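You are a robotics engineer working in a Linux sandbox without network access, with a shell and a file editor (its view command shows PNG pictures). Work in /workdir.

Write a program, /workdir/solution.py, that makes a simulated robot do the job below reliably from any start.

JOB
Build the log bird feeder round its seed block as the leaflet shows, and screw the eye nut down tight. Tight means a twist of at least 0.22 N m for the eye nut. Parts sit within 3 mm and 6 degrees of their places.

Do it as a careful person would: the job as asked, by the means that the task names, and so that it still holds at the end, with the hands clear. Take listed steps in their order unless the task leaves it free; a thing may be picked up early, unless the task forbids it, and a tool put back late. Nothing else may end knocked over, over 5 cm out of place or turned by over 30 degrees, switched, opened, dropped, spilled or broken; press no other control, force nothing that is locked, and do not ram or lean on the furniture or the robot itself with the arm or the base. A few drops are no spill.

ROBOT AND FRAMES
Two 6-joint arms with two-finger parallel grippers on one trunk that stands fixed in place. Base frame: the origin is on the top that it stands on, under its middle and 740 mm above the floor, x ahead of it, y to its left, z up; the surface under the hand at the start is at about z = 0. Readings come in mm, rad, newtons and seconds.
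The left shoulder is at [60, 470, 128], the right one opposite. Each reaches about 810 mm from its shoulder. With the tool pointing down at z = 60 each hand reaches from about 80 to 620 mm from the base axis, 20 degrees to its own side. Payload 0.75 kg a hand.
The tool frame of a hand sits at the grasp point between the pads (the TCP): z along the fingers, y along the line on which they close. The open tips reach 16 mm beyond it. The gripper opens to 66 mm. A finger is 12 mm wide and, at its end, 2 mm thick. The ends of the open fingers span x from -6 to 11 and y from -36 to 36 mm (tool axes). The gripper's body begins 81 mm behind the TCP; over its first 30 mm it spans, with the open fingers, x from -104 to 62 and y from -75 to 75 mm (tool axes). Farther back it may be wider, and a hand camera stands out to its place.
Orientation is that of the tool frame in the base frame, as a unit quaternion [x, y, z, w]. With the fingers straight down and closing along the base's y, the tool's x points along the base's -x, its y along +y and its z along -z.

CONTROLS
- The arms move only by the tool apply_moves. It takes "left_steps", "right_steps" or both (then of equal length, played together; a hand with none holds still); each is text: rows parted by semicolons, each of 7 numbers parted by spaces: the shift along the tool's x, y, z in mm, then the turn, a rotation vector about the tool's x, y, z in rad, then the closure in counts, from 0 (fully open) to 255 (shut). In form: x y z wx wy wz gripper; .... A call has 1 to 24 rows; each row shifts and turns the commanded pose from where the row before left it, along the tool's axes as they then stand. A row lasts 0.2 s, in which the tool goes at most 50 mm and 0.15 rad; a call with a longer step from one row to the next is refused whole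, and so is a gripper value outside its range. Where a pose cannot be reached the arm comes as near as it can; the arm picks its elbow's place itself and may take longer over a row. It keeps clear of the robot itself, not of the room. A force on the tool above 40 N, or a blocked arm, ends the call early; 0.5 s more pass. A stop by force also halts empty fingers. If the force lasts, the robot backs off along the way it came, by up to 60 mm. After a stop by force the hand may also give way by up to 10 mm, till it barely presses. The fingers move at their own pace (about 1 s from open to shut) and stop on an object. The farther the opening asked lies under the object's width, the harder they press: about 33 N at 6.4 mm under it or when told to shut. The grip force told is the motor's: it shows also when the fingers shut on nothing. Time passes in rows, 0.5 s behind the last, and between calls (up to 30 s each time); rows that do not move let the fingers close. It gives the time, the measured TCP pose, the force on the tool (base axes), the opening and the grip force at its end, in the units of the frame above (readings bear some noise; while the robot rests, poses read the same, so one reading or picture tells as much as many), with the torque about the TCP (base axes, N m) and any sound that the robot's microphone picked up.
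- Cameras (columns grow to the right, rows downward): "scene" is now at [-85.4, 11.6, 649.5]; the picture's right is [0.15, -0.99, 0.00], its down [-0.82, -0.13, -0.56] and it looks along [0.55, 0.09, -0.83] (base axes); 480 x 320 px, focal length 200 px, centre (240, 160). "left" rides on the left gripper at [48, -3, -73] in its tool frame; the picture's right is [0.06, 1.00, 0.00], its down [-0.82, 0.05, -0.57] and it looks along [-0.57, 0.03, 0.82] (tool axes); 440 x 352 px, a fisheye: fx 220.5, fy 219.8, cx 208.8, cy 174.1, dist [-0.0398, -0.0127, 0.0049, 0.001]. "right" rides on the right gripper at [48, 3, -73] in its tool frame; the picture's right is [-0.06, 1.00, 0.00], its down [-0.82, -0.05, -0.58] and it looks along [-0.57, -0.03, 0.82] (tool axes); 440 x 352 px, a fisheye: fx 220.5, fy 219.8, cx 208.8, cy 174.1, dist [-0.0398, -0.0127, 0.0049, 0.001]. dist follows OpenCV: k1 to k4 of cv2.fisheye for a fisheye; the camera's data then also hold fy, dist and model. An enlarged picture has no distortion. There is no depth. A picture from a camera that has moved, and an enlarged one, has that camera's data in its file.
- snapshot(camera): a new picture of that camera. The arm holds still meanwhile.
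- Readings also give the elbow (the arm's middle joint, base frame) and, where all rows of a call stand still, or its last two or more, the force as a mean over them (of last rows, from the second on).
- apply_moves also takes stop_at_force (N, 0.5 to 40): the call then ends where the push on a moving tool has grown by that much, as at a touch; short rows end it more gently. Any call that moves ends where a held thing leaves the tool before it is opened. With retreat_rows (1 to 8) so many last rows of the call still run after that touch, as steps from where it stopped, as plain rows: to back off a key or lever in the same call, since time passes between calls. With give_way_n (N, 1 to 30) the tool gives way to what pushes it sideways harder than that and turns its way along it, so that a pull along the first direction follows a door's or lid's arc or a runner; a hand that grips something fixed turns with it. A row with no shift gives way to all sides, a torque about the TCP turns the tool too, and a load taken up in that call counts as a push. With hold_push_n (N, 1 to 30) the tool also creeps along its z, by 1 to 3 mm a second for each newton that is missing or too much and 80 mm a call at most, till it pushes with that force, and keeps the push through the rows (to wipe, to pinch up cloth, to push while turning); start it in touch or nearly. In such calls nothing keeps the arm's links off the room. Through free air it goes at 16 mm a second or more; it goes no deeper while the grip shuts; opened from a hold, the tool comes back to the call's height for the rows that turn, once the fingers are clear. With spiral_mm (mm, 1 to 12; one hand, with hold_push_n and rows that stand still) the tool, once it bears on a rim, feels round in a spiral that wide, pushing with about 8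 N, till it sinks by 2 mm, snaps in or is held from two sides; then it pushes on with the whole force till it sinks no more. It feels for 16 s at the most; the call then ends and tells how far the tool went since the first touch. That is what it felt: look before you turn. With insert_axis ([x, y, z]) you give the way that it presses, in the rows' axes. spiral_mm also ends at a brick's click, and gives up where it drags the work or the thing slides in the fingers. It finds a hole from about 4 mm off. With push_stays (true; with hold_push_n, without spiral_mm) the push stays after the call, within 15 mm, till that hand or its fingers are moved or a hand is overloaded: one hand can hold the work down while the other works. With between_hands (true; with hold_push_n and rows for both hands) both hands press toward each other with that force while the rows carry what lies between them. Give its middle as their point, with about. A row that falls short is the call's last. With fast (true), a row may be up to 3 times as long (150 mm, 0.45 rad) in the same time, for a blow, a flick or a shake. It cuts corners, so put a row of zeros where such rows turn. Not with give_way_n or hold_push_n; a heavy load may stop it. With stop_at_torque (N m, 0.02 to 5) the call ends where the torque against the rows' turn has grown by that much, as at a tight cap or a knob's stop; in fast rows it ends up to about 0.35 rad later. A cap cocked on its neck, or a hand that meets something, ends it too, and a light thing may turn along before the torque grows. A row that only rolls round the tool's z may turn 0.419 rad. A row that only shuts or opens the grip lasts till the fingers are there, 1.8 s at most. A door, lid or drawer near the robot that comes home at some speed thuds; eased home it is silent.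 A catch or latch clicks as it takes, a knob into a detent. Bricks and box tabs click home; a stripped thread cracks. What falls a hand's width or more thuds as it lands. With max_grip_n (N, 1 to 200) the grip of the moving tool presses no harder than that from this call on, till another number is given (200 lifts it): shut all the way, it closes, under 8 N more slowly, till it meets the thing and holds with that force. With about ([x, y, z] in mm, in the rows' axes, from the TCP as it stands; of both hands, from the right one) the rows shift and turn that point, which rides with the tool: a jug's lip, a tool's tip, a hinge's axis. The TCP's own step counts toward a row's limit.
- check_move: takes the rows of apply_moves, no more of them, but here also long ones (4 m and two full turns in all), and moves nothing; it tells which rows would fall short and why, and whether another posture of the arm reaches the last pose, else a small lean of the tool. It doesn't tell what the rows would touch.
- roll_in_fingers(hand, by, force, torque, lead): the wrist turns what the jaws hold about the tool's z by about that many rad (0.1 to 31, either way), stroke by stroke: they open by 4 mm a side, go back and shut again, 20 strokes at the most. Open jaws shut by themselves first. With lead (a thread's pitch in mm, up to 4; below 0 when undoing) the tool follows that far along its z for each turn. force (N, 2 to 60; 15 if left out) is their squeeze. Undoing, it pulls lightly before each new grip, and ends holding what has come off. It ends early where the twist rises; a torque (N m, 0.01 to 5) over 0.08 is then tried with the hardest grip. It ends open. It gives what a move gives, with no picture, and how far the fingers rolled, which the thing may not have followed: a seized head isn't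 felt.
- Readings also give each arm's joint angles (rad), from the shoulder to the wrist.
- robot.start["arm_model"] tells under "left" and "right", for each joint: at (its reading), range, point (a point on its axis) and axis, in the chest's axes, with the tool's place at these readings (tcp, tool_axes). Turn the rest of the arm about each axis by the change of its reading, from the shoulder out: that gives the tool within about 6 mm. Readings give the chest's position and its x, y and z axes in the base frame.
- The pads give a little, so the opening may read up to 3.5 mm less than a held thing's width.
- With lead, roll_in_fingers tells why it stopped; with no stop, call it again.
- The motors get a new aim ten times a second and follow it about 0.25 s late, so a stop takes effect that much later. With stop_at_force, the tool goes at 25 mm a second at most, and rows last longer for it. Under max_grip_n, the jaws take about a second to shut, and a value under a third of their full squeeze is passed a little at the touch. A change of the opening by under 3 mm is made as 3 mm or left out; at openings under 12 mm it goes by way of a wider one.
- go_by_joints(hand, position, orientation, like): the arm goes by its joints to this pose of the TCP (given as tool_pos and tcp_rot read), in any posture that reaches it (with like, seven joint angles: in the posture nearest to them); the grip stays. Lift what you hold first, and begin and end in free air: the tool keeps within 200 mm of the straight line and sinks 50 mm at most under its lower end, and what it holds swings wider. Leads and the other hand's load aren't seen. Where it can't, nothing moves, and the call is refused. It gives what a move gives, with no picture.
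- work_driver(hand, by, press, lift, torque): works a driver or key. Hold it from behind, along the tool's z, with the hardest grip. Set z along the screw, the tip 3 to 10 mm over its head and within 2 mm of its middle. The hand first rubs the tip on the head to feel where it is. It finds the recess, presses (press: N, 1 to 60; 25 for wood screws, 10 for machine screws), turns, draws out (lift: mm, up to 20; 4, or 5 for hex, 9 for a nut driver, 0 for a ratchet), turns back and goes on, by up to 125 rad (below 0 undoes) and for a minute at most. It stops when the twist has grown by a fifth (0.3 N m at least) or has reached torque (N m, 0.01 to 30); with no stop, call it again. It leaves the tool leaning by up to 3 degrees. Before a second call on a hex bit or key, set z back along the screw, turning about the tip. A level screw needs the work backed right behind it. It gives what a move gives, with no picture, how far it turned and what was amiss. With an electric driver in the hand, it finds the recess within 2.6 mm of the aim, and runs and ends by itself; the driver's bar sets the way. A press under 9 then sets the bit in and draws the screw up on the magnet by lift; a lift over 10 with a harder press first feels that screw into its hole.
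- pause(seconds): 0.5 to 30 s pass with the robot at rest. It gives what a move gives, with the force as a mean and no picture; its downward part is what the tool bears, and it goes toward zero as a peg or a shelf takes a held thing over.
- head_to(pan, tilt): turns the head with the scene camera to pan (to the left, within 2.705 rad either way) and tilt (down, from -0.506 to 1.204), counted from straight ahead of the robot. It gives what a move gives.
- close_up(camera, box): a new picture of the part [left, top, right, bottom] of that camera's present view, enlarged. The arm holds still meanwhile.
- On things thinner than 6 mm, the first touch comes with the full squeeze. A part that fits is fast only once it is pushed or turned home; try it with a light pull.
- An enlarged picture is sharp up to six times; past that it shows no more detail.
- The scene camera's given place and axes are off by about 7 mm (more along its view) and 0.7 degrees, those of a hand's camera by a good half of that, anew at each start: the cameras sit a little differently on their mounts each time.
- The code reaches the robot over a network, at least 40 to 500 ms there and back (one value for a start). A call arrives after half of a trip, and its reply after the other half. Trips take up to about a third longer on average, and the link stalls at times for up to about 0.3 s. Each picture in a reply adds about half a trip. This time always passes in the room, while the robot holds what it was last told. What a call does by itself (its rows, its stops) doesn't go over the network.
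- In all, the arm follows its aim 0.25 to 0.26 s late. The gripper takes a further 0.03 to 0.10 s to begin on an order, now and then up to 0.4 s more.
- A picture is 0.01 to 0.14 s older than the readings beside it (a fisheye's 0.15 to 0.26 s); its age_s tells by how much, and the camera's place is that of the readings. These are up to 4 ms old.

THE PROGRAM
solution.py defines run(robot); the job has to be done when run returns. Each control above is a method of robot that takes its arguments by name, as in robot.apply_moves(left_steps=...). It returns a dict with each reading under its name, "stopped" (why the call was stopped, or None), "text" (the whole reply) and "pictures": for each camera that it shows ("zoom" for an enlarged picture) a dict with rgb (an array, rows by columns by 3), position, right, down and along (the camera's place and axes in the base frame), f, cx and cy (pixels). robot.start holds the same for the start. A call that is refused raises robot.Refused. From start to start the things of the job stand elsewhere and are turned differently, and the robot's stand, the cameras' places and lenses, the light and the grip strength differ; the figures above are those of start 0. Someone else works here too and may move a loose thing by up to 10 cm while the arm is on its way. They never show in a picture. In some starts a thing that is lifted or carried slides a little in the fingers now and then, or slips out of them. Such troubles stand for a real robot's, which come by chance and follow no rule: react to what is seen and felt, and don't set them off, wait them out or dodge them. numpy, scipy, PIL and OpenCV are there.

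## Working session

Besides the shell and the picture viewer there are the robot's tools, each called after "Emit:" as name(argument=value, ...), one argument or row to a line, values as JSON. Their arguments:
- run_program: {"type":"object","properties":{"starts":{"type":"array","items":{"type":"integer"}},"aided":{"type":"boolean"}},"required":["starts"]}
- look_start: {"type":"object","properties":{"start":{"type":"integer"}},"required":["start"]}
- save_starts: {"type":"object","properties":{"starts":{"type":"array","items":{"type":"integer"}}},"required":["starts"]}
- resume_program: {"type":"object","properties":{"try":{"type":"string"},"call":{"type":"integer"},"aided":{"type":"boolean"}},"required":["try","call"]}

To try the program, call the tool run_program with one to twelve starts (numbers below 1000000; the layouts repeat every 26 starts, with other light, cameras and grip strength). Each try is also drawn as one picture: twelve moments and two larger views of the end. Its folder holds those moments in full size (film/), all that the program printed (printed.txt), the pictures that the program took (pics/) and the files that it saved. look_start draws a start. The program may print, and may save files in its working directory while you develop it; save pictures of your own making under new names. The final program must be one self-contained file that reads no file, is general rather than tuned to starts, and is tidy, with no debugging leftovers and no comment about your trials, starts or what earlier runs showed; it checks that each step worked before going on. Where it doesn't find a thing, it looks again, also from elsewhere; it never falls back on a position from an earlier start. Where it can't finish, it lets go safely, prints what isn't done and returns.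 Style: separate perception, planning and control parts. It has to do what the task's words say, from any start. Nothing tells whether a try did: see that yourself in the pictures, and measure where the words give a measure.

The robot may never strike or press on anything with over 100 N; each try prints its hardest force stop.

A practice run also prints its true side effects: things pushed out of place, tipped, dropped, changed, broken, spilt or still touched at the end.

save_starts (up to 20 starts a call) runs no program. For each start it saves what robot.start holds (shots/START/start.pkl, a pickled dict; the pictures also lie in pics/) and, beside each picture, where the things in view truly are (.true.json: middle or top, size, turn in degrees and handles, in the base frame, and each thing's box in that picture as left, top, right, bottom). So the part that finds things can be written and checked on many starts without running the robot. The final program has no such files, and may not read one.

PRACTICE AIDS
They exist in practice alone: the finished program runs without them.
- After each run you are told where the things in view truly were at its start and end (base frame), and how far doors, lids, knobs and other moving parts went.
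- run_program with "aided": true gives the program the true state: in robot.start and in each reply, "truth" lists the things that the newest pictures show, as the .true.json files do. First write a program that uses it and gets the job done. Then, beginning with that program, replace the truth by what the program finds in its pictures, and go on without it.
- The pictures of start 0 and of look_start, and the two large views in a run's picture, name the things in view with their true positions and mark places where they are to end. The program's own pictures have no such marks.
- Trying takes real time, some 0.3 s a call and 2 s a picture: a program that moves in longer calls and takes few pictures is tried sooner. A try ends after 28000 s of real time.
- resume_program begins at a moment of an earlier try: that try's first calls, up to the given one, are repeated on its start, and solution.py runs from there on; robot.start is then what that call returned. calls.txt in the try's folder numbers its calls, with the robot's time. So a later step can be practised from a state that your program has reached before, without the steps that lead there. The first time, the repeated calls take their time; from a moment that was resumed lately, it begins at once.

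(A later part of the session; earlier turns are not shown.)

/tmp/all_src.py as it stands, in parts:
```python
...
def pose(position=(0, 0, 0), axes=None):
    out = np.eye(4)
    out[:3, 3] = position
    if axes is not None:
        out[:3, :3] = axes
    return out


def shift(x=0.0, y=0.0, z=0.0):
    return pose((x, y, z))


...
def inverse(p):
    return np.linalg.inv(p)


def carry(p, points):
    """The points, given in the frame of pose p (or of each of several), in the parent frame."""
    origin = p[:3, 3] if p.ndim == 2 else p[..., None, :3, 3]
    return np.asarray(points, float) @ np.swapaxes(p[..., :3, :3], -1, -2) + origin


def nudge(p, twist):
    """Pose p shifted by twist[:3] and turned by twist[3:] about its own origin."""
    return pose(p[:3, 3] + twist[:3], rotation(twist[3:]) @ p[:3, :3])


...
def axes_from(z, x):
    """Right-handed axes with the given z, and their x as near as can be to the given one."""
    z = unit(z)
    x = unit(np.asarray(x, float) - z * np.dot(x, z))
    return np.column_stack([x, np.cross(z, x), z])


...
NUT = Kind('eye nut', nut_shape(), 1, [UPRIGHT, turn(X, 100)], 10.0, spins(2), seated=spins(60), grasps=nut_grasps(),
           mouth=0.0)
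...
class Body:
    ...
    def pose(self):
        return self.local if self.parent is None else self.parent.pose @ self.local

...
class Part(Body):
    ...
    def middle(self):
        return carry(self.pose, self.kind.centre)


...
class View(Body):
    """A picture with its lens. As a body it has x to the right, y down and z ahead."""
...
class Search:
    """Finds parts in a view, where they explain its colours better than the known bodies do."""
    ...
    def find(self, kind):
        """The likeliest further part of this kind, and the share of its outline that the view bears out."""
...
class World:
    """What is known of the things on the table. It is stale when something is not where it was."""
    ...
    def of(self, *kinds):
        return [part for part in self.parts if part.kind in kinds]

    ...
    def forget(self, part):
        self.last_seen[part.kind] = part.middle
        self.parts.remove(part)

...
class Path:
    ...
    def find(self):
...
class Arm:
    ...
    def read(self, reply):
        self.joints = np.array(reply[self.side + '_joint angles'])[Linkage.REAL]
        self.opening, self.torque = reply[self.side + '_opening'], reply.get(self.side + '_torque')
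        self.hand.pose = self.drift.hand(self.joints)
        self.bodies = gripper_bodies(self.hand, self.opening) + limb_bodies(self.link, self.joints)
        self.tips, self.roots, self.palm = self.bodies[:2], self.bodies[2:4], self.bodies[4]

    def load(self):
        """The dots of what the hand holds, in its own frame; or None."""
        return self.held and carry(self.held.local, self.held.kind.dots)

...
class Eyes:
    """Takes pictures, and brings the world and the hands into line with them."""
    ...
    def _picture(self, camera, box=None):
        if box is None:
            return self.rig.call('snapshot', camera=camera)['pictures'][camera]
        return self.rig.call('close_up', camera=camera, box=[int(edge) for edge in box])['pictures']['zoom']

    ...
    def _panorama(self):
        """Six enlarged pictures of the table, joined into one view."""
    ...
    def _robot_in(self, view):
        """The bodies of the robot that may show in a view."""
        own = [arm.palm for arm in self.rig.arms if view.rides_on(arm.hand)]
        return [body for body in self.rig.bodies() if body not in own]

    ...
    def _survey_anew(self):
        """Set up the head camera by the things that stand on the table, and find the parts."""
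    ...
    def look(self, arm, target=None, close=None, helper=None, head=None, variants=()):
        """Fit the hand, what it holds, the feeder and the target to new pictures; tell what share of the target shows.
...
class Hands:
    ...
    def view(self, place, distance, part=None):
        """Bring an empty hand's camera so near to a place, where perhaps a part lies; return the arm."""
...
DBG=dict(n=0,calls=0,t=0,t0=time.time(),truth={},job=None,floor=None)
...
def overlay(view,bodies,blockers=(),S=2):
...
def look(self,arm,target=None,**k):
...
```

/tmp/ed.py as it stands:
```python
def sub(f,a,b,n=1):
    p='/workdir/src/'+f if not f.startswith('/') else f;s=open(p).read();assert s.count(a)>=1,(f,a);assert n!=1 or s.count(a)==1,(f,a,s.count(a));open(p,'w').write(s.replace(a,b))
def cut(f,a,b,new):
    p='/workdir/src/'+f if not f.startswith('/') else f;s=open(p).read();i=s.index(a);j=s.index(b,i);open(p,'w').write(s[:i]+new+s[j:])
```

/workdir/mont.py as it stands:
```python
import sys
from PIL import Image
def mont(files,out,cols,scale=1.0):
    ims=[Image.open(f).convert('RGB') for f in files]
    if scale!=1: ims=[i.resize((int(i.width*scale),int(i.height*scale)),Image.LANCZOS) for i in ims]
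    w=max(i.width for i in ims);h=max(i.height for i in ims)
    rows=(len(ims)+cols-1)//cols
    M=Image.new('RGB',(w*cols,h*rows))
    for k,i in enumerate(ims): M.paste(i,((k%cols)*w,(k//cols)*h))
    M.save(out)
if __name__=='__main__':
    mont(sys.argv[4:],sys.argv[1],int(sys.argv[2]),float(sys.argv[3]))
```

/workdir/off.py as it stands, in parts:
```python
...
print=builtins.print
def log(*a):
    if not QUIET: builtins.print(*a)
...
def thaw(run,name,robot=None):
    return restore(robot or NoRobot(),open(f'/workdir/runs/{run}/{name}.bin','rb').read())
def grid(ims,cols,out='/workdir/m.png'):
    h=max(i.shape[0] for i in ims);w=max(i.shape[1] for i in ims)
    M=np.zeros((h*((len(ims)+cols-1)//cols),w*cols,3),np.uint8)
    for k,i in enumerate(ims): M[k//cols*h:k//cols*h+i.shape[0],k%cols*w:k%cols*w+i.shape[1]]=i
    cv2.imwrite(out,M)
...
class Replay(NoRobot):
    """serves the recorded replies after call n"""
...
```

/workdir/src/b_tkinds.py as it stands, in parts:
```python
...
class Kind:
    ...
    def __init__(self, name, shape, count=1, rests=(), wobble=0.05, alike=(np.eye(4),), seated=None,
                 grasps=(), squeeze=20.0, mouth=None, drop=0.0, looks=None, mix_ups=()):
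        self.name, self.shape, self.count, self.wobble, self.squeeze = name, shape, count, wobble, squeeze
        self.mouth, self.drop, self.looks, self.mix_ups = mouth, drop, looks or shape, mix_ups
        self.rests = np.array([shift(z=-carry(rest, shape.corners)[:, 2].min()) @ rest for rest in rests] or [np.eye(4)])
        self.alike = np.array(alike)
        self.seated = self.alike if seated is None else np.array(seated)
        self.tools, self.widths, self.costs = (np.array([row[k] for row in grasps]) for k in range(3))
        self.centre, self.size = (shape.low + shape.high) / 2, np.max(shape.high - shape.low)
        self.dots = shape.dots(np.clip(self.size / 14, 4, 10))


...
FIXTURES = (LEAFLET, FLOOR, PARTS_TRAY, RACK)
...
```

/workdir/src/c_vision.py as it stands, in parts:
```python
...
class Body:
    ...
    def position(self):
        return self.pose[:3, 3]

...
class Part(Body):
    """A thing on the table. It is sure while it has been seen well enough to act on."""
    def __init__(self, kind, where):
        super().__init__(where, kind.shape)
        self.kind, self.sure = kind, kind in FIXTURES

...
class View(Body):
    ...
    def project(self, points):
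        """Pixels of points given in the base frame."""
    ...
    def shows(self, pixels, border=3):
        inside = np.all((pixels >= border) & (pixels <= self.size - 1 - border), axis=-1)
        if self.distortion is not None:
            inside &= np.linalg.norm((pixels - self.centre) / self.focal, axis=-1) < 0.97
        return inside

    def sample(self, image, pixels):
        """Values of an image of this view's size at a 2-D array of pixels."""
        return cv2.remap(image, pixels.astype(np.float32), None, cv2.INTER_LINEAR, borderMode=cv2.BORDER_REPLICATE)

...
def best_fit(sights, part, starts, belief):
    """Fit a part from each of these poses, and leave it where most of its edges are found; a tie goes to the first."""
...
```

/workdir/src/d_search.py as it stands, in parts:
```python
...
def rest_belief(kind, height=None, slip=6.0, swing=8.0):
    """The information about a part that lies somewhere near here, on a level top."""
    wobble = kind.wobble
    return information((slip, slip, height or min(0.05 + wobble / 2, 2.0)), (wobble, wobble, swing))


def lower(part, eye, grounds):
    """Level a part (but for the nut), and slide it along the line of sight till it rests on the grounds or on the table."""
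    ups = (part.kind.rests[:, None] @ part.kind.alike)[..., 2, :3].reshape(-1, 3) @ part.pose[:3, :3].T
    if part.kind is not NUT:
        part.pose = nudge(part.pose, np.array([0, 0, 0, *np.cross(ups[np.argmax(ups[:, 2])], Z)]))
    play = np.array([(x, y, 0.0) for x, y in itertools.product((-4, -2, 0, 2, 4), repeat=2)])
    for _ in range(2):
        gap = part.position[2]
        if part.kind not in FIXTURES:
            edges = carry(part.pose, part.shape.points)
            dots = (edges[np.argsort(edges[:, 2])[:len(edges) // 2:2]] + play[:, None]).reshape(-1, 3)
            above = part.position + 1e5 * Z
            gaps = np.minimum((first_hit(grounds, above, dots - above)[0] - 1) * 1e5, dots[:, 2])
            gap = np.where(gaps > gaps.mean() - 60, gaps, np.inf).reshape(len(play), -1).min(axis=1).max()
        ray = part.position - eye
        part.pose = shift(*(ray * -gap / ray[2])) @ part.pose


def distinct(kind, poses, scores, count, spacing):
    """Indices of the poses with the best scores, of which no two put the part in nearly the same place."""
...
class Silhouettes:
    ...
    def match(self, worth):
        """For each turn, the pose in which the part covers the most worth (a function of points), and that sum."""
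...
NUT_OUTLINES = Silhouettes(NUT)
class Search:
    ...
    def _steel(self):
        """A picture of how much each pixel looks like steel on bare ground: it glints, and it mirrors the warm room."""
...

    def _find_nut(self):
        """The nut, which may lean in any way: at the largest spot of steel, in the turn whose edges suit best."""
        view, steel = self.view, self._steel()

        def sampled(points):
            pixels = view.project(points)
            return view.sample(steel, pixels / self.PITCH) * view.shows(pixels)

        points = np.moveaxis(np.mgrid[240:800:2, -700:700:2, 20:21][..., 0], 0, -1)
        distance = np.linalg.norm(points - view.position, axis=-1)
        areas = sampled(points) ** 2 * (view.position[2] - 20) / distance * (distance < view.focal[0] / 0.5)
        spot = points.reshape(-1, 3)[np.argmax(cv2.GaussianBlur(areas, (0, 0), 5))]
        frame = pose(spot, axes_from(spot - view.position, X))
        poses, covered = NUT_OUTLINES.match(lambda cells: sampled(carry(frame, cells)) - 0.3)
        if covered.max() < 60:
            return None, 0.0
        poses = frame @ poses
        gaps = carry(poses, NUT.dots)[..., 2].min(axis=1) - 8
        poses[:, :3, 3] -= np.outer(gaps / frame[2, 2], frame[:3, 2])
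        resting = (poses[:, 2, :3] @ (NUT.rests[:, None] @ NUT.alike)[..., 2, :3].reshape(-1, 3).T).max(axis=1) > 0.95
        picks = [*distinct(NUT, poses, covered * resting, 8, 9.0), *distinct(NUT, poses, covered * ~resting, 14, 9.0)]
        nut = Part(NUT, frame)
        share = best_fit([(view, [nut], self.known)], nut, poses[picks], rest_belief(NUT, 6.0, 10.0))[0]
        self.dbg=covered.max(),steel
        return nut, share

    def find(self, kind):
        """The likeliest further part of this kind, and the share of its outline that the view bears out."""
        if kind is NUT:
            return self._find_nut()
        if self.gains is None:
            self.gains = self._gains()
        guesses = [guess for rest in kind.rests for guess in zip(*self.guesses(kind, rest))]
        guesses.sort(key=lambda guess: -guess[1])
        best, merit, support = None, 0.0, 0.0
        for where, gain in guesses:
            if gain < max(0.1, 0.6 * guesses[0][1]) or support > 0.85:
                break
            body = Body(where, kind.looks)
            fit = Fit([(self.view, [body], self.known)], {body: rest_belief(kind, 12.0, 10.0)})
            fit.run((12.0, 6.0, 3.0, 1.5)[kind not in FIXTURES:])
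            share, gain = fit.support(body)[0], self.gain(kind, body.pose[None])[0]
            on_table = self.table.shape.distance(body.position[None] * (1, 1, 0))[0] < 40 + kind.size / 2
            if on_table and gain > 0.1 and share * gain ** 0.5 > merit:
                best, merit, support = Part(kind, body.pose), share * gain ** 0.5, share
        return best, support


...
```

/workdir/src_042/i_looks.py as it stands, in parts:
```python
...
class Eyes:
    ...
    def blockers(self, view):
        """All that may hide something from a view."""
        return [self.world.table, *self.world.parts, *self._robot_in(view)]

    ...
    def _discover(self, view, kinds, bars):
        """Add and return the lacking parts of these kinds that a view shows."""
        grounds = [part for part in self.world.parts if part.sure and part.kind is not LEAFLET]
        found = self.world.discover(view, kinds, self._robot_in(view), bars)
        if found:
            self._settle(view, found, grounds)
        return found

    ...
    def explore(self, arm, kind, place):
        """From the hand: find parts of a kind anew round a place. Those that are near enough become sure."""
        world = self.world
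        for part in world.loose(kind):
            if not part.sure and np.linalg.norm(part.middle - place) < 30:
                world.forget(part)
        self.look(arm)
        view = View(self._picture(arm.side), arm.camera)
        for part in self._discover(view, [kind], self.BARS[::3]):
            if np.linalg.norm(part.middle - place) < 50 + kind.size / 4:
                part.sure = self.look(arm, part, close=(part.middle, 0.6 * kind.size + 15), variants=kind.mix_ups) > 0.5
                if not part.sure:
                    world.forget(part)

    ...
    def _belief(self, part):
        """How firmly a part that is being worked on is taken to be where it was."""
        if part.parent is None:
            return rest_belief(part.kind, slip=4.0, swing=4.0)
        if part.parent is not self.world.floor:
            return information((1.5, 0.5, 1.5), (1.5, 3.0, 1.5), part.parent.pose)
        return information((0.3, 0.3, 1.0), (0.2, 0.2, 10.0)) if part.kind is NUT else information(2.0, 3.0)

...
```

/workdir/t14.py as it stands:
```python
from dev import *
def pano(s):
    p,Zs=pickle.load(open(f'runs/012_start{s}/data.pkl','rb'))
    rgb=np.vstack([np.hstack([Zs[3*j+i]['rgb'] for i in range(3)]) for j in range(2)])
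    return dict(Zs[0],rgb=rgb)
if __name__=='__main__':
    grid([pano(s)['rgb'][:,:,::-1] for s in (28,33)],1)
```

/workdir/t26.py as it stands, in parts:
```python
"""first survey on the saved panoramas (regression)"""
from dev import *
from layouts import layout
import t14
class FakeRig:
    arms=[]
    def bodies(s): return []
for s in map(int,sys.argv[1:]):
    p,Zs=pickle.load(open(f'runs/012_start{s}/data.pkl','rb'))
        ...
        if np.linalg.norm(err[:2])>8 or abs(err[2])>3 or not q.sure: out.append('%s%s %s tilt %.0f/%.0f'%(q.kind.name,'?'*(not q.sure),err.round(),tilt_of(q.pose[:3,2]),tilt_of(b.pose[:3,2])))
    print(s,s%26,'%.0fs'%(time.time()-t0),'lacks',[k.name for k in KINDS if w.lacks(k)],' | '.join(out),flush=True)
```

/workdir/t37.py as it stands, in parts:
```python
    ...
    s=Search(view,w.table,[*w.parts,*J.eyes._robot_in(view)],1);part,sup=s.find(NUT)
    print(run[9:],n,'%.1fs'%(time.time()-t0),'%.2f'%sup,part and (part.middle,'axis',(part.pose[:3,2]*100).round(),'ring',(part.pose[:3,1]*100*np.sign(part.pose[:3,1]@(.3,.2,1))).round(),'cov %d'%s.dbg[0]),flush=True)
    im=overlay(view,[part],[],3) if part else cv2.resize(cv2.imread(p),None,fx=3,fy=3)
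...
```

View /workdir/m.png

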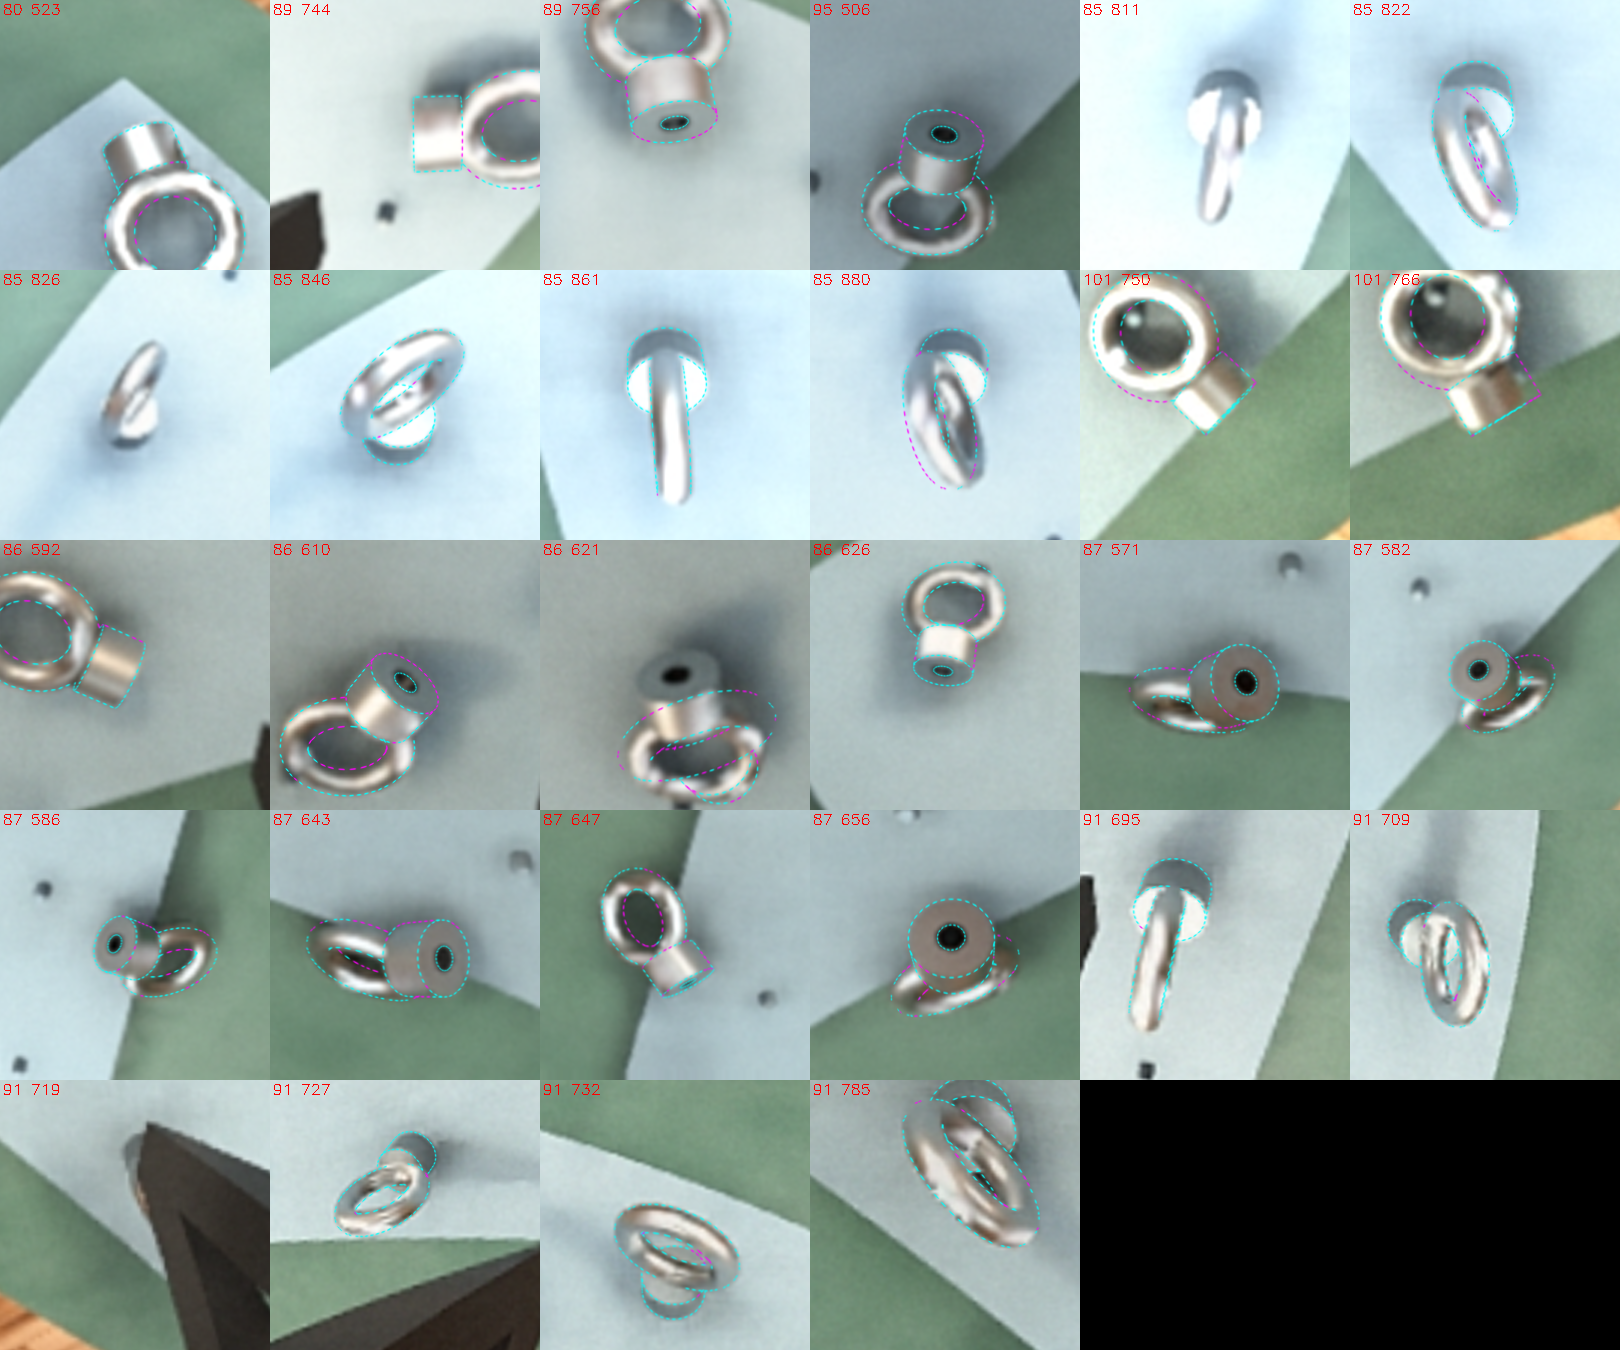

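```bash
cd /workdir && cat > t38.py <<'E'
"""nut search on the saved close-ups"""
from off import *
ims=[]
for run in sorted(os.path.basename(p) for p in glob.glob('/workdir/runs/042_*')):
    rb=Replay(run);count=0
    for line_ in open(f'/workdir/runs/{run}/log.txt').read().split('explore eye nut',1)[1].split('\n'):
        if not line_.startswith('  L') or ' tgt ' not in line_: continue
        k=int(line_.split()[0][1:]);J,(arm,target,kw)=thaw(run,f'look_{k:03d}',rb);rb.n=n=DBG['calls']
        if target.kind is not NUT or target.parent is not None or not kw.get('close') or count>=4: continue
        count+=1;w=J.world;J.eyes._picture(arm.side);pic=J.eyes._picture(arm.side,(0,0,1,1));rb.n=n
        try: J.eyes.look(arm,target,**kw)
        except Exception as e: print(e)
        old=target.pose;w.forget(target);view=View(pic,arm.camera);t0=time.time()
        s=Search(view,w.table,[*w.parts,*J.eyes._robot_in(view)],1);part,sup=s.find(NUT)
        print(run[9:],k,'%.1fs'%(time.time()-t0),'%.2f'%sup,part and (part.middle,'axis',(part.pose[:3,2]*100).round(),'ring',(part.pose[:3,1]*100*np.sign(part.pose[:3,1]@(.3,.2,1))).round(),'old',target.middle,(old[:3,2]*100).round()),flush=True)
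        im=overlay(view,[part],J.eyes._robot_in(view),1) if part else view.rgb[:,:,::-1].astype(np.uint8)
        ims.append(cv2.resize(im,(320,320),interpolation=cv2.INTER_AREA));cv2.putText(ims[-1],f"{run[9:]} {k}",(2,14),0,0.5,(0,0,255),1)
grid(ims,5)
E
QUIET=1 python3 t38.py | sed -E 's/array//g; s/ +/ /g'
```

```text
101 140 1.0s 0.62 (([608.3, 383.3, 18.9]), 'axis', ([-95., 22., -21.]), 'ring', ([-22., -2., 98.]), 'old', ([608.3, 383.3, 18.9]), ([-95., 22., -20.]))
101 141 1.0s 0.66 (([609.1, 383.9, 17.8]), 'axis', ([-95., 23., -20.]), 'ring', ([-21., -3., 98.]), 'old', ([609.1, 383.9, 17.8]), ([-95., 23., -20.]))
80 105 1.0s 0.75 (([636.2, 377.9, 18.8]), 'axis', ([-41., -89., -20.]), 'ring', ([-11., -17., 98.]), 'old', ([636.2, 378. , 18.8]), ([-41., -89., -20.]))
80 106 1.0s 0.70 (([636.8, 378.7, 17.7]), 'axis', ([-41., -89., -20.]), 'ring', ([ -9., -18., 98.]), 'old', ([636.7, 378.6, 17.8]), ([-41., -89., -20.]))
85 125 1.0s 0.65 (([531.2, 297.2, 31.9]), 'axis', ([ 0., 1., 100.]), 'ring', ([100., 0., -0.]), 'old', ([531.2, 297.2, 31.9]), ([ 0., 1., 100.]))
85 126 1.1s 0.23 (([534.6, 283. , 31.7]), 'axis', ([ 8., 3., 100.]), 'ring', ([ 96., -29., -7.]), 'old', ([531.1, 299.2, 32.8]), ([ -0., 1., 100.]))
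85 130 1.0s 0.78 (([530.7, 298. , 32.7]), 'axis', ([ 1., -31., 95.]), 'ring', ([100., 1., -1.]), 'old', ([530.9, 297.1, 33.1]), ([ 0., 0., 100.]))
85 131 1.0s 0.11 (([544.3, 239.4, 18.1]), 'axis', ([ 60., 78., -20.]), 'ring', ([-2., 27., 96.]), 'old', ([531.1, 298.4, 32.7]), ([ 0., 1., 100.]))
86 116 1.0s 0.65 (([596.7, 381.7, 18.1]), 'axis', ([ 66., -73., -19.]), 'ring', ([ 12., -14., 98.]), 'old', ([596.7, 381.7, 18.1]), ([ 66., -72., -19.]))
86 117 1.0s 0.37 (([595.5, 380.4, 18.2]), 'axis', ([ 82., -56., -16.]), 'ring', ([ 11., -12., 99.]), 'old', ([595.9, 381.4, 19.7]), ([ 66., -73., -19.]))
86 121 0.9s 0.39 (([596.1, 381.7, 20.6]), 'axis', ([ 67., -73., -17.]), 'ring', ([ -1., -24., 97.]), 'old', ([596.2, 381.4, 19.2]), ([ 66., -73., -19.]))
86 122 1.0s 0.32 (([595.9, 381.3, 18.9]), 'axis', ([ 65., -73., -21.]), 'ring', ([34., 4., 94.]), 'old', ([595.9, 381.4, 19.5]), ([ 66., -73., -19.]))
87 155 1.0s 0.68 (([589. , 285.2, 14.5]), 'axis', ([ 70., -47., -54.]), 'ring', ([57., -9., 82.]), 'old', ([582.9, 274.7, 30.1]), ([-43., -9., 90.]))
87 264 1.0s 0.49 (([589.3, 287.7, 13.4]), 'axis', ([ 69., -48., -54.]), 'ring', ([60., -4., 80.]), 'old', ([582.1, 297.6, 30.7]), ([ 1., 12., 99.]))
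89 142 1.1s 0.54 (([613.4, 409.7, 19.8]), 'axis', ([ 85., 49., -17.]), 'ring', ([10., 18., 98.]), 'old', ([613.4, 409.8, 19.2]), ([ 85., 49., -19.]))
89 143 1.0s 0.55 (([614.2, 410.2, 17.5]), 'axis', ([ 85., 48., -20.]), 'ring', ([21., 2., 98.]), 'old', ([614.2, 410.3, 17.4]), ([ 85., 49., -21.]))
91 144 1.0s 0.45 (([587.3, 389.8, 24.1]), 'axis', ([ -2., -9., 100.]), 'ring', ([100., 5., 2.]), 'old', ([583.3, 384. , 32.2]), ([ 0., -0., 100.]))
91 145 1.0s 0.70 (([583. , 384. , 35.5]), 'axis', ([ 1., 18., 98.]), 'ring', ([100., -2., -1.]), 'old', ([583. , 384.4, 33.6]), ([ 0., 1., 100.]))
95 100 1.1s 0.39 (([566.7, 409.4, 16.7]), 'axis', ([ 39., -90., -20.]), 'ring', ([41., -3., 91.]), 'old', ([566.9, 409.9, 17.7]), ([ 41., -89., -19.]))
95 101 1.0s 0.60 (([566.9, 408.6, 18.7]), 'axis', ([ 41., -89., -19.]), 'ring', ([ 10., -17., 98.]), 'old', ([566.5, 409. , 18.2]), ([ 40., -89., -20.]))
```

View /workdir/m.png

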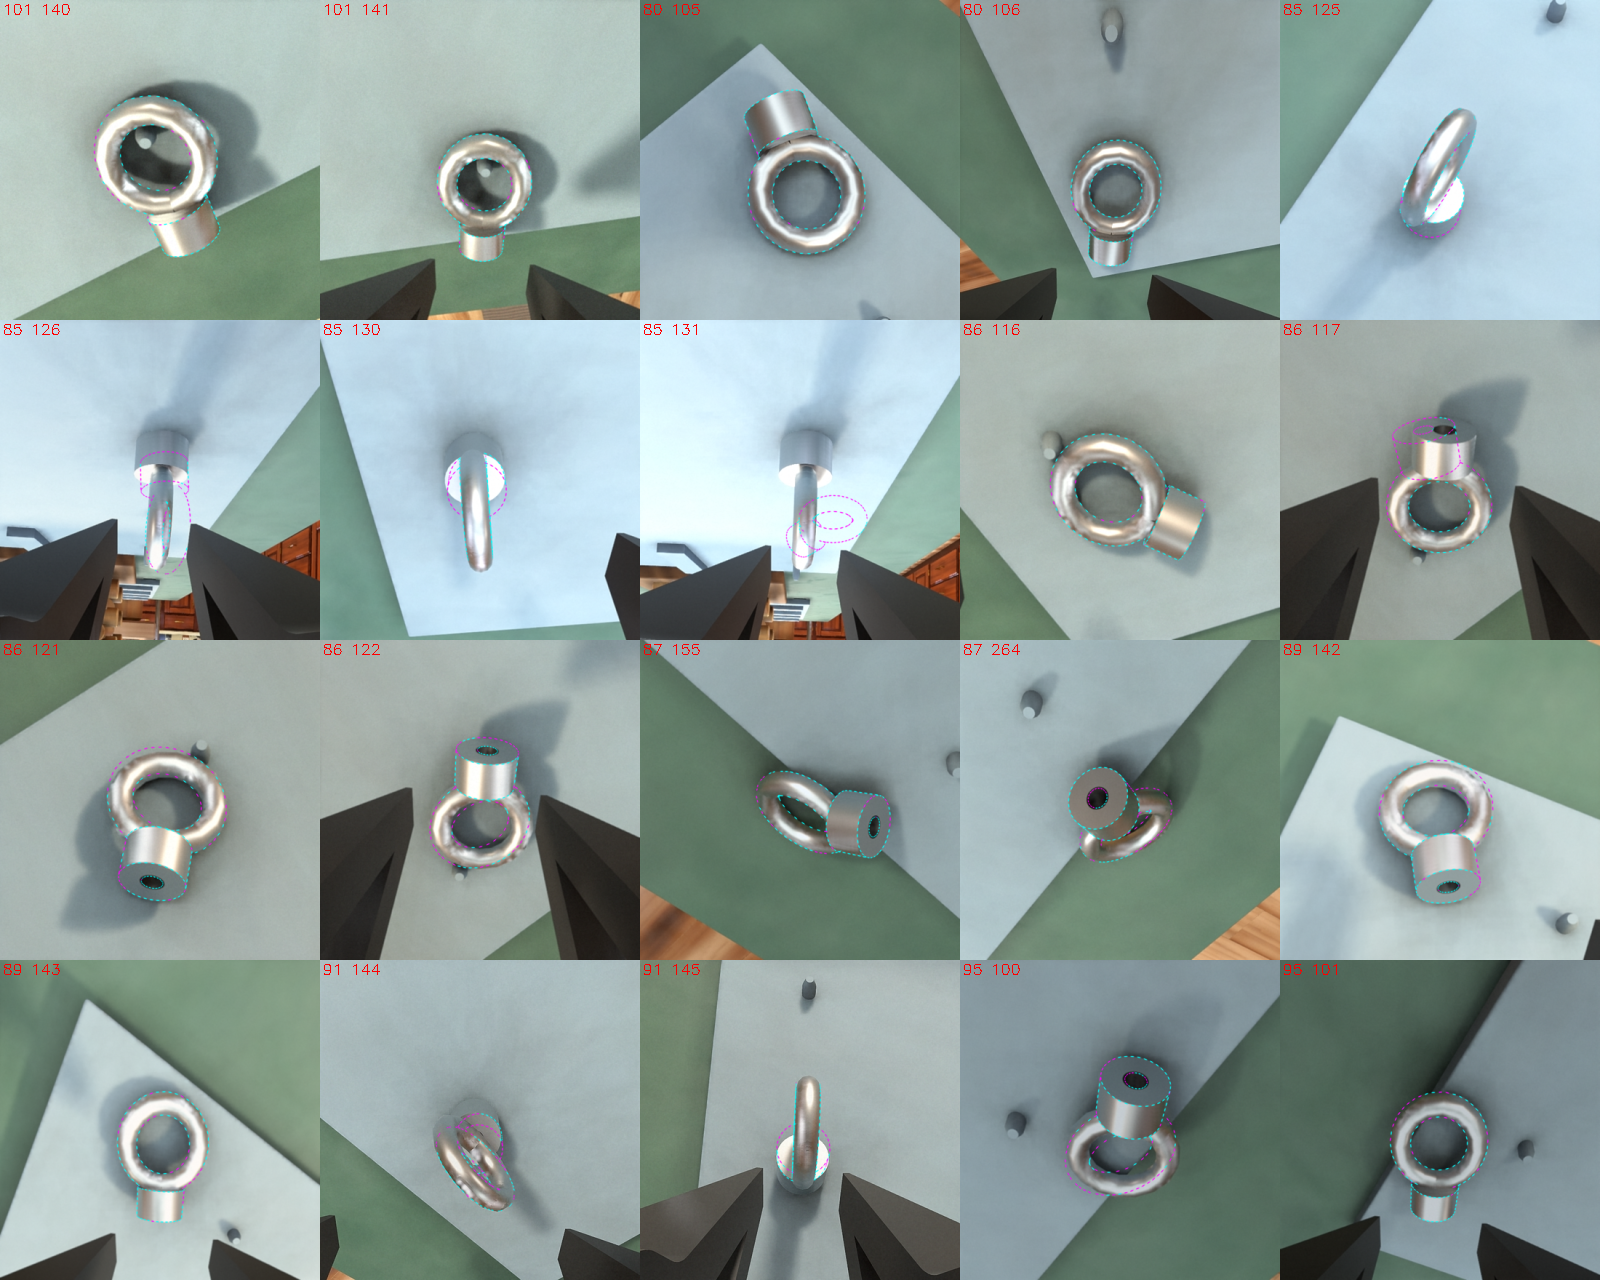

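```bash
cd /workdir && python3 - <<'E'
import sys;sys.path.insert(0,'/tmp')
from ed import *
f='d_search.py'
cut(f,'''    def _find_nut(self):''','''    def find(self''','''    def _nut_guesses(self, steel, spot):
        """Poses in which the nut's silhouette covers the most steel round a spot: some at rest and some leaning."""
        frame = pose(spot, axes_from(spot - self.view.position, X))
        poses, covered = NUT_OUTLINES.match(lambda cells: steel(carry(frame, cells)) - 0.3)
        poses = frame @ poses[covered > max(60, covered.max() / 2)]
        covered = covered[covered > max(60, covered.max() / 2)]
        resting = np.array([np.linalg.norm(levelling(NUT, where)) < 0.3 for where in poses], bool)
        guesses = [nudge(poses[k] @ shift(*NUT.centre), np.array([0, 0, 0, *levelling(NUT, poses[k])])) @ shift(*-NUT.centre)
                   for k in distinct(NUT, poses, covered * resting, 8, 9.0) if resting[k]]
        guesses += list(poses[distinct(NUT, poses, covered * ~resting, 12, 9.0)])
        return [shift(*(frame[:3, 2] * (8 - carry(guess, NUT.dots)[:, 2].min()) / frame[2, 2])) @ guess for guess in guesses]

    def _find_nut(self):
        """The nut, which may lean in any way: at one of the largest spots of steel, in the turn whose edges suit best."""
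        view, picture = self.view, self._steel()

        def steel(points):
            pixels = view.project(points)
            return view.sample(picture, pixels / self.PITCH) * view.shows(pixels)

        points = np.moveaxis(np.mgrid[240:800:2, -700:700:2, 20:21][..., 0], 0, -1)
        distance = np.linalg.norm(points - view.position, axis=-1)
        areas = cv2.GaussianBlur(steel(points) ** 2 * (view.position[2] - 20) / distance * (distance < 2 * view.focal[0]), (0, 0), 5)
        best, support, least = None, 0.0, areas.max() / 2
        for _ in range(3):
            spot = points.reshape(-1, 3)[np.argmax(areas)]
            guesses = self._nut_guesses(steel, spot) if areas.max() > least else []
            areas[np.linalg.norm(points - spot, axis=-1) < 40] = 0
            if guesses:
                nut = Part(NUT, guesses[0])
                share = best_fit([(view, [nut], self.known)], nut, guesses, rest_belief(NUT, 6.0, 10.0))[0]
                nut.mix_ups = [inverse(nut.pose) @ guess for guess in guesses]
                best, support = max((best, support), (nut, share), key=lambda option: option[1])
        return best, support + 0.1

''')
cut(f,'''def lower(part''','''    play = np.array''','''def levelling(kind, where):
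    """The rotation vector that takes a part in this pose to the nearest of its ways to lie."""
    ups = kind.ups @ where[:3, :3].T
    return np.cross(ups[np.argmax(ups[:, 2])], Z)


def lower(part, eye, grounds):
    """Level a part (but for the nut), and slide it along the line of sight till it rests on the grounds or on the table."""
    if part.kind is not NUT:
        part.pose = nudge(part.pose, np.array([0, 0, 0, *levelling(part.kind, part.pose)]))
''')
sub('b_tkinds.py','''        self.seated = self.alike if''','''        self.ups = (self.rests[:, None] @ self.alike)[..., 2, :3].reshape(-1, 3)
        self.seated = self.alike if''')
sub('c_vision.py',"self.kind, self.sure = kind, kind in FIXTURES","self.kind, self.sure, self.mix_ups = kind, kind in FIXTURES, kind.mix_ups")
sub('i_looks.py',"variants=kind.mix_ups)","variants=part.mix_ups)")
s=open('t38.py').read()
s=s.replace("J.eyes._picture(arm.side);pic=","whole=J.eyes._picture(arm.side);pic=").replace("s=Search(view,w.table,[*w.parts,*J.eyes._robot_in(view)],1);part,sup=s.find(NUT)","""wv=View(whole,arm.camera);found=J.eyes._discover(wv,[NUT],(0.5,));part=found[0] if found else None;sup=0
        if part: sup=best_fit([(v,[part],J.eyes.blockers(v)) for v in (wv,view)],part,[part.pose]+[part.pose@m for m in part.mix_ups],J.eyes._belief(part))[0]""")
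open('t38.py','w').write(s)
E
sed -i "s/,'cov %d'%s.dbg\[0\]//" t37.py; (QUIET=1 python3 t37.py 9 | sed -E 's/array//g; s/ +/ /g' | awk '{print $1,$2,$3,$4,$5,$6,$7,$8,$9,$10,$11,$12}' | cut -c1-80 > /tmp/o37.txt; cp m.png m0.png);  QUIET=1 python3 t38.py | sed -E 's/array//g; s/ +/ /g'; cat /tmp/o37.txt | grep "^85\|^86\|^101"
```

```text
101 140 2.4s 0.60 (([608.3, 383.3, 18.9]), 'axis', ([-95., 22., -20.]), 'ring', ([-22., -2., 98.]), 'old', ([608.3, 383.3, 18.9]), ([-95., 22., -20.]))
101 141 2.4s 0.61 (([609.2, 383.9, 17.8]), 'axis', ([-95., 23., -21.]), 'ring', ([-22., -3., 98.]), 'old', ([609.1, 383.9, 17.8]), ([-95., 23., -20.]))
80 105 2.4s 0.76 (([636.2, 378. , 18.8]), 'axis', ([-41., -89., -20.]), 'ring', ([-12., -16., 98.]), 'old', ([636.2, 378. , 18.8]), ([-41., -89., -20.]))
80 106 2.4s 0.66 (([636.7, 378.6, 17.9]), 'axis', ([-41., -89., -20.]), 'ring', ([ -9., -18., 98.]), 'old', ([636.7, 378.6, 17.8]), ([-41., -89., -20.]))
85 125 4.0s 0.66 (([531.1, 297.6, 32.7]), 'axis', ([ -0., 1., 100.]), 'ring', ([100., 1., 0.]), 'old', ([531.2, 297.2, 31.9]), ([ 0., 1., 100.]))
85 126 2.7s 0.00 None
85 130 2.4s 0.79 (([530.9, 297.1, 33.1]), 'axis', ([ 0., 0., 100.]), 'ring', ([100., 1., -0.]), 'old', ([530.9, 297.1, 33.1]), ([ 0., 0., 100.]))
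85 131 2.7s 0.00 None
86 116 2.4s 0.61 (([596.7, 381.7, 18.1]), 'axis', ([ 66., -72., -19.]), 'ring', ([ 12., -15., 98.]), 'old', ([596.7, 381.7, 18.1]), ([ 66., -72., -19.]))
86 117 1.0s 0.00 None
86 121 2.5s 0.54 (([596.3, 381.3, 18.8]), 'axis', ([ 66., -73., -19.]), 'ring', ([ 12., -14., 98.]), 'old', ([596.2, 381.4, 19.2]), ([ 66., -73., -19.]))
86 122 2.5s 0.50 (([596. , 381.4, 19.4]), 'axis', ([ 66., -73., -19.]), 'ring', ([ 13., -14., 98.]), 'old', ([595.9, 381.4, 19.5]), ([ 66., -73., -19.]))
87 155 2.4s 0.66 (([588.8, 285. , 15. ]), 'axis', ([ 70., -47., -54.]), 'ring', ([57., -8., 82.]), 'old', ([582.9, 274.7, 30.1]), ([-43., -9., 90.]))
87 264 2.5s 0.66 (([589.6, 287.7, 13.6]), 'axis', ([ 70., -48., -53.]), 'ring', ([56., -9., 82.]), 'old', ([582.1, 297.6, 30.7]), ([ 1., 12., 99.]))
89 142 2.5s 0.68 (([613.4, 409.8, 19.2]), 'axis', ([ 85., 49., -19.]), 'ring', ([15., 11., 98.]), 'old', ([613.4, 409.8, 19.2]), ([ 85., 49., -19.]))
89 143 2.5s 0.52 (([614.2, 410.3, 17.3]), 'axis', ([ 85., 49., -20.]), 'ring', ([17., 11., 98.]), 'old', ([614.2, 410.3, 17.4]), ([ 85., 49., -21.]))
91 144 2.5s 0.67 (([583.3, 384. , 32.1]), 'axis', ([ 0., -0., 100.]), 'ring', ([100., -2., -0.]), 'old', ([583.3, 384. , 32.2]), ([ 0., -0., 100.]))
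91 145 3.0s 0.74 (([583. , 384.4, 33.6]), 'axis', ([ 0., 1., 100.]), 'ring', ([100., -2., -0.]), 'old', ([583. , 384.4, 33.6]), ([ 0., 1., 100.]))
95 100 2.6s 0.64 (([566.9, 409.9, 17.7]), 'axis', ([ 41., -89., -19.]), 'ring', ([ 8., -17., 98.]), 'old', ([566.9, 409.9, 17.7]), ([ 41., -89., -19.]))
95 101 2.4s 0.57 (([566.8, 408.7, 18.5]), 'axis', ([ 41., -89., -20.]), 'ring', ([ 9., -18., 98.]), 'old', ([566.5, 409. , 18.2]), ([ 40., -89., -20.]))
85 811 2.6s 0.66 (([531.8, 291.7, 30.8]), 'axis', ([ 4., -35., 94.]),
85 822 1.0s 0.73 (([531.4, 298.6, 31.1]), 'axis', ([ 5., 13., 99.]),
85 826 2.5s 0.76 (([531.6, 294.6, 31.9]), 'axis', ([ 6., -20., 98.]),
85 846 2.5s 0.76 (([531.6, 296.9, 31.5]), 'axis', ([ 1., -3., 100.]),
85 861 1.0s 0.99 (([531.3, 298.1, 30.9]), 'axis', ([ -1., -3., 100.]),
85 880 2.5s 0.72 (([529.5, 296.4, 30.5]), 'axis', ([ -8., -1., 100.]),
85 895 2.5s 0.72 (([531.3, 296.8, 32.6]), 'axis', ([ 2., -7., 100.]),
85 910 2.3s 0.84 (([531.1, 296.8, 31.8]), 'axis', ([ 1., -1., 100.]),
85 928 1.2s 0.71 (([531.9, 297.6, 30.7]), 'axis', ([ 1., 1., 100.]),
101 750 1.1s 0.63 (([608.9, 383.7, 21.2]), 'axis', ([-87., -0., -49.]), 'ring',
101 766 1.0s 0.62 (([604.9, 386.1, 24.9]), 'axis', ([-79., -7., -60.]), 'ring',
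86 592 1.0s 0.72 (([598.1, 383.7, 15.2]), 'axis', ([ 64., -76., -11.]),
86 610 1.2s 0.57 (([596.7, 380.7, 17.6]), 'axis', ([ 64., -75., -18.]),
86 621 1.2s 0.67 (([596.7, 380.8, 18.1]), 'axis', ([ 66., -73., -15.]),
86 626 1.1s 0.80 (([598.6, 380.6, 15.7]), 'axis', ([ 70., -70., -12.]),
```

```bash
cd /workdir && sed -i "s/    print(s,s%26,'%.0fs'/    out=[o for o in out if 'nut' in o or '?' not in o]+[str((q.middle.round(),round(tilt_of(q.pose[:3,2])),carry(inverse(w.of(PARTS_TRAY)[0].pose),q.middle).round())) for q in w.of(NUT)]\n&/" t26.py && (python3 t26.py 28 31 33 35 37 > /tmp/a.txt & python3 t26.py 40 43 47 50 51 > /tmp/b.txt; wait; cat /tmp/a.txt /tmp/b.txt | sed -E 's/array//g; s/ +/ /g' | cut -c1-250)
```

```text
28 2 22s lacks [] eye nut unknown [ 382. -394. 34.] | (([ 387., -375., 26.]), 113, ([ -83., -661., 26.]))
31 5 33s lacks ['collar'] tray [ -1. -45. 0.] tilt 0/0 | eye nut? [-1. 1. 0.] tilt 100/101 | (([561., 397., 18.]), 100, ([106., 66., 18.]))
33 7 19s lacks [] eye nut unknown [553. 300. 11.] | (([553., 299., 32.]), 1, ([88., 60., 32.]))
35 9 23s lacks [] collar unknown [574. 349. 11.] | eye nut unknown [568. 302. 23.] | (([578., 284., 17.]), 107, ([122., 45., 17.]))
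37 11 19s lacks [] roof [-3. -1. 3.] tilt 3/0 | eye nut unknown [597. 398. 22.] | (([615., 408., 18.]), 101, ([101., 107., 18.]))
40 14 24s lacks [] collar unknown [574. 448. 11.] | eye nut unknown [612. 397. 22.] | (([630., 387., 17.]), 104, ([118., 42., 17.]))
43 17 21s lacks [] eye nut unknown [557. 430. 23.] | (([566., 411., 19.]), 100, ([115., 76., 19.]))
47 21 22s lacks [] collar unknown [620. 288. 11.] | eye nut? [ 2. -0. -1.] tilt 2/0 | (([603., 347., 32.]), 2, ([88., 60., 32.]))
50 24 24s lacks [] eye nut unknown [555. 340. 40.] | (([556., 321., 30.]), 118, ([85., 25., 30.]))
51 25 21s lacks [] roof [-3. -2. 6.] tilt 4/0 | eye nut unknown [534. 401. 35.] | (([518., 414., 30.]), 106, ([74., 76., 30.]))
```

```bash
cd /workdir && cat > t39.py <<'E'
from dev import *
import t14
class FakeRig:
    arms=[]
    def bodies(s): return []
ims=[]
_f=Search._find_nut
def f(s):
    r=_f(s);print('   ',r[0] and r[0].middle.round(),'%.2f'%r[1]);return r
Search._find_nut=f
for s in map(int,sys.argv[2:]):
    p,Zs=pickle.load(open(f'runs/012_start{s}/data.pkl','rb'))
    w=World();e=Eyes(FakeRig(),w);e._picture=lambda c,box=None:p
    e._panorama=lambda:View(t14.pano(s),e.head)
    print(s);e._survey_anew();v=e._panorama()
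    for q in w.of(NUT):
        im=overlay(v,[q],w.parts,3);ims.append(cv2.getRectSubPix(im,(400,400),tuple(map(float,3*v.project(q.middle)))))
grid(ims,4,sys.argv[1])
E
(python3 t39.py /workdir/m0.png 28 50 51 35 > /tmp/a.txt & python3 t39.py /workdir/m1.png 31 37 40 43 > /tmp/b.txt; wait; cat /tmp/a.txt /tmp/b.txt | tr '\n' ' '; python3 mont.py m.png 1 1 m0.png m1.png)
```

```text
28     [ 388. -376.   25.] 0.77 50     [558. 323.  28.] 0.86 51     [516. 413.  32.] 0.89 35     [573. 283.  20.] 0.77 31     [564. 399.  15.] 0.93 37     [619. 411.  15.] 0.91 40     [ 571. -322.   28.] 0.45     [632. 387.  16.] 0.89 43     [563. 410.  22.] 0.88 
```

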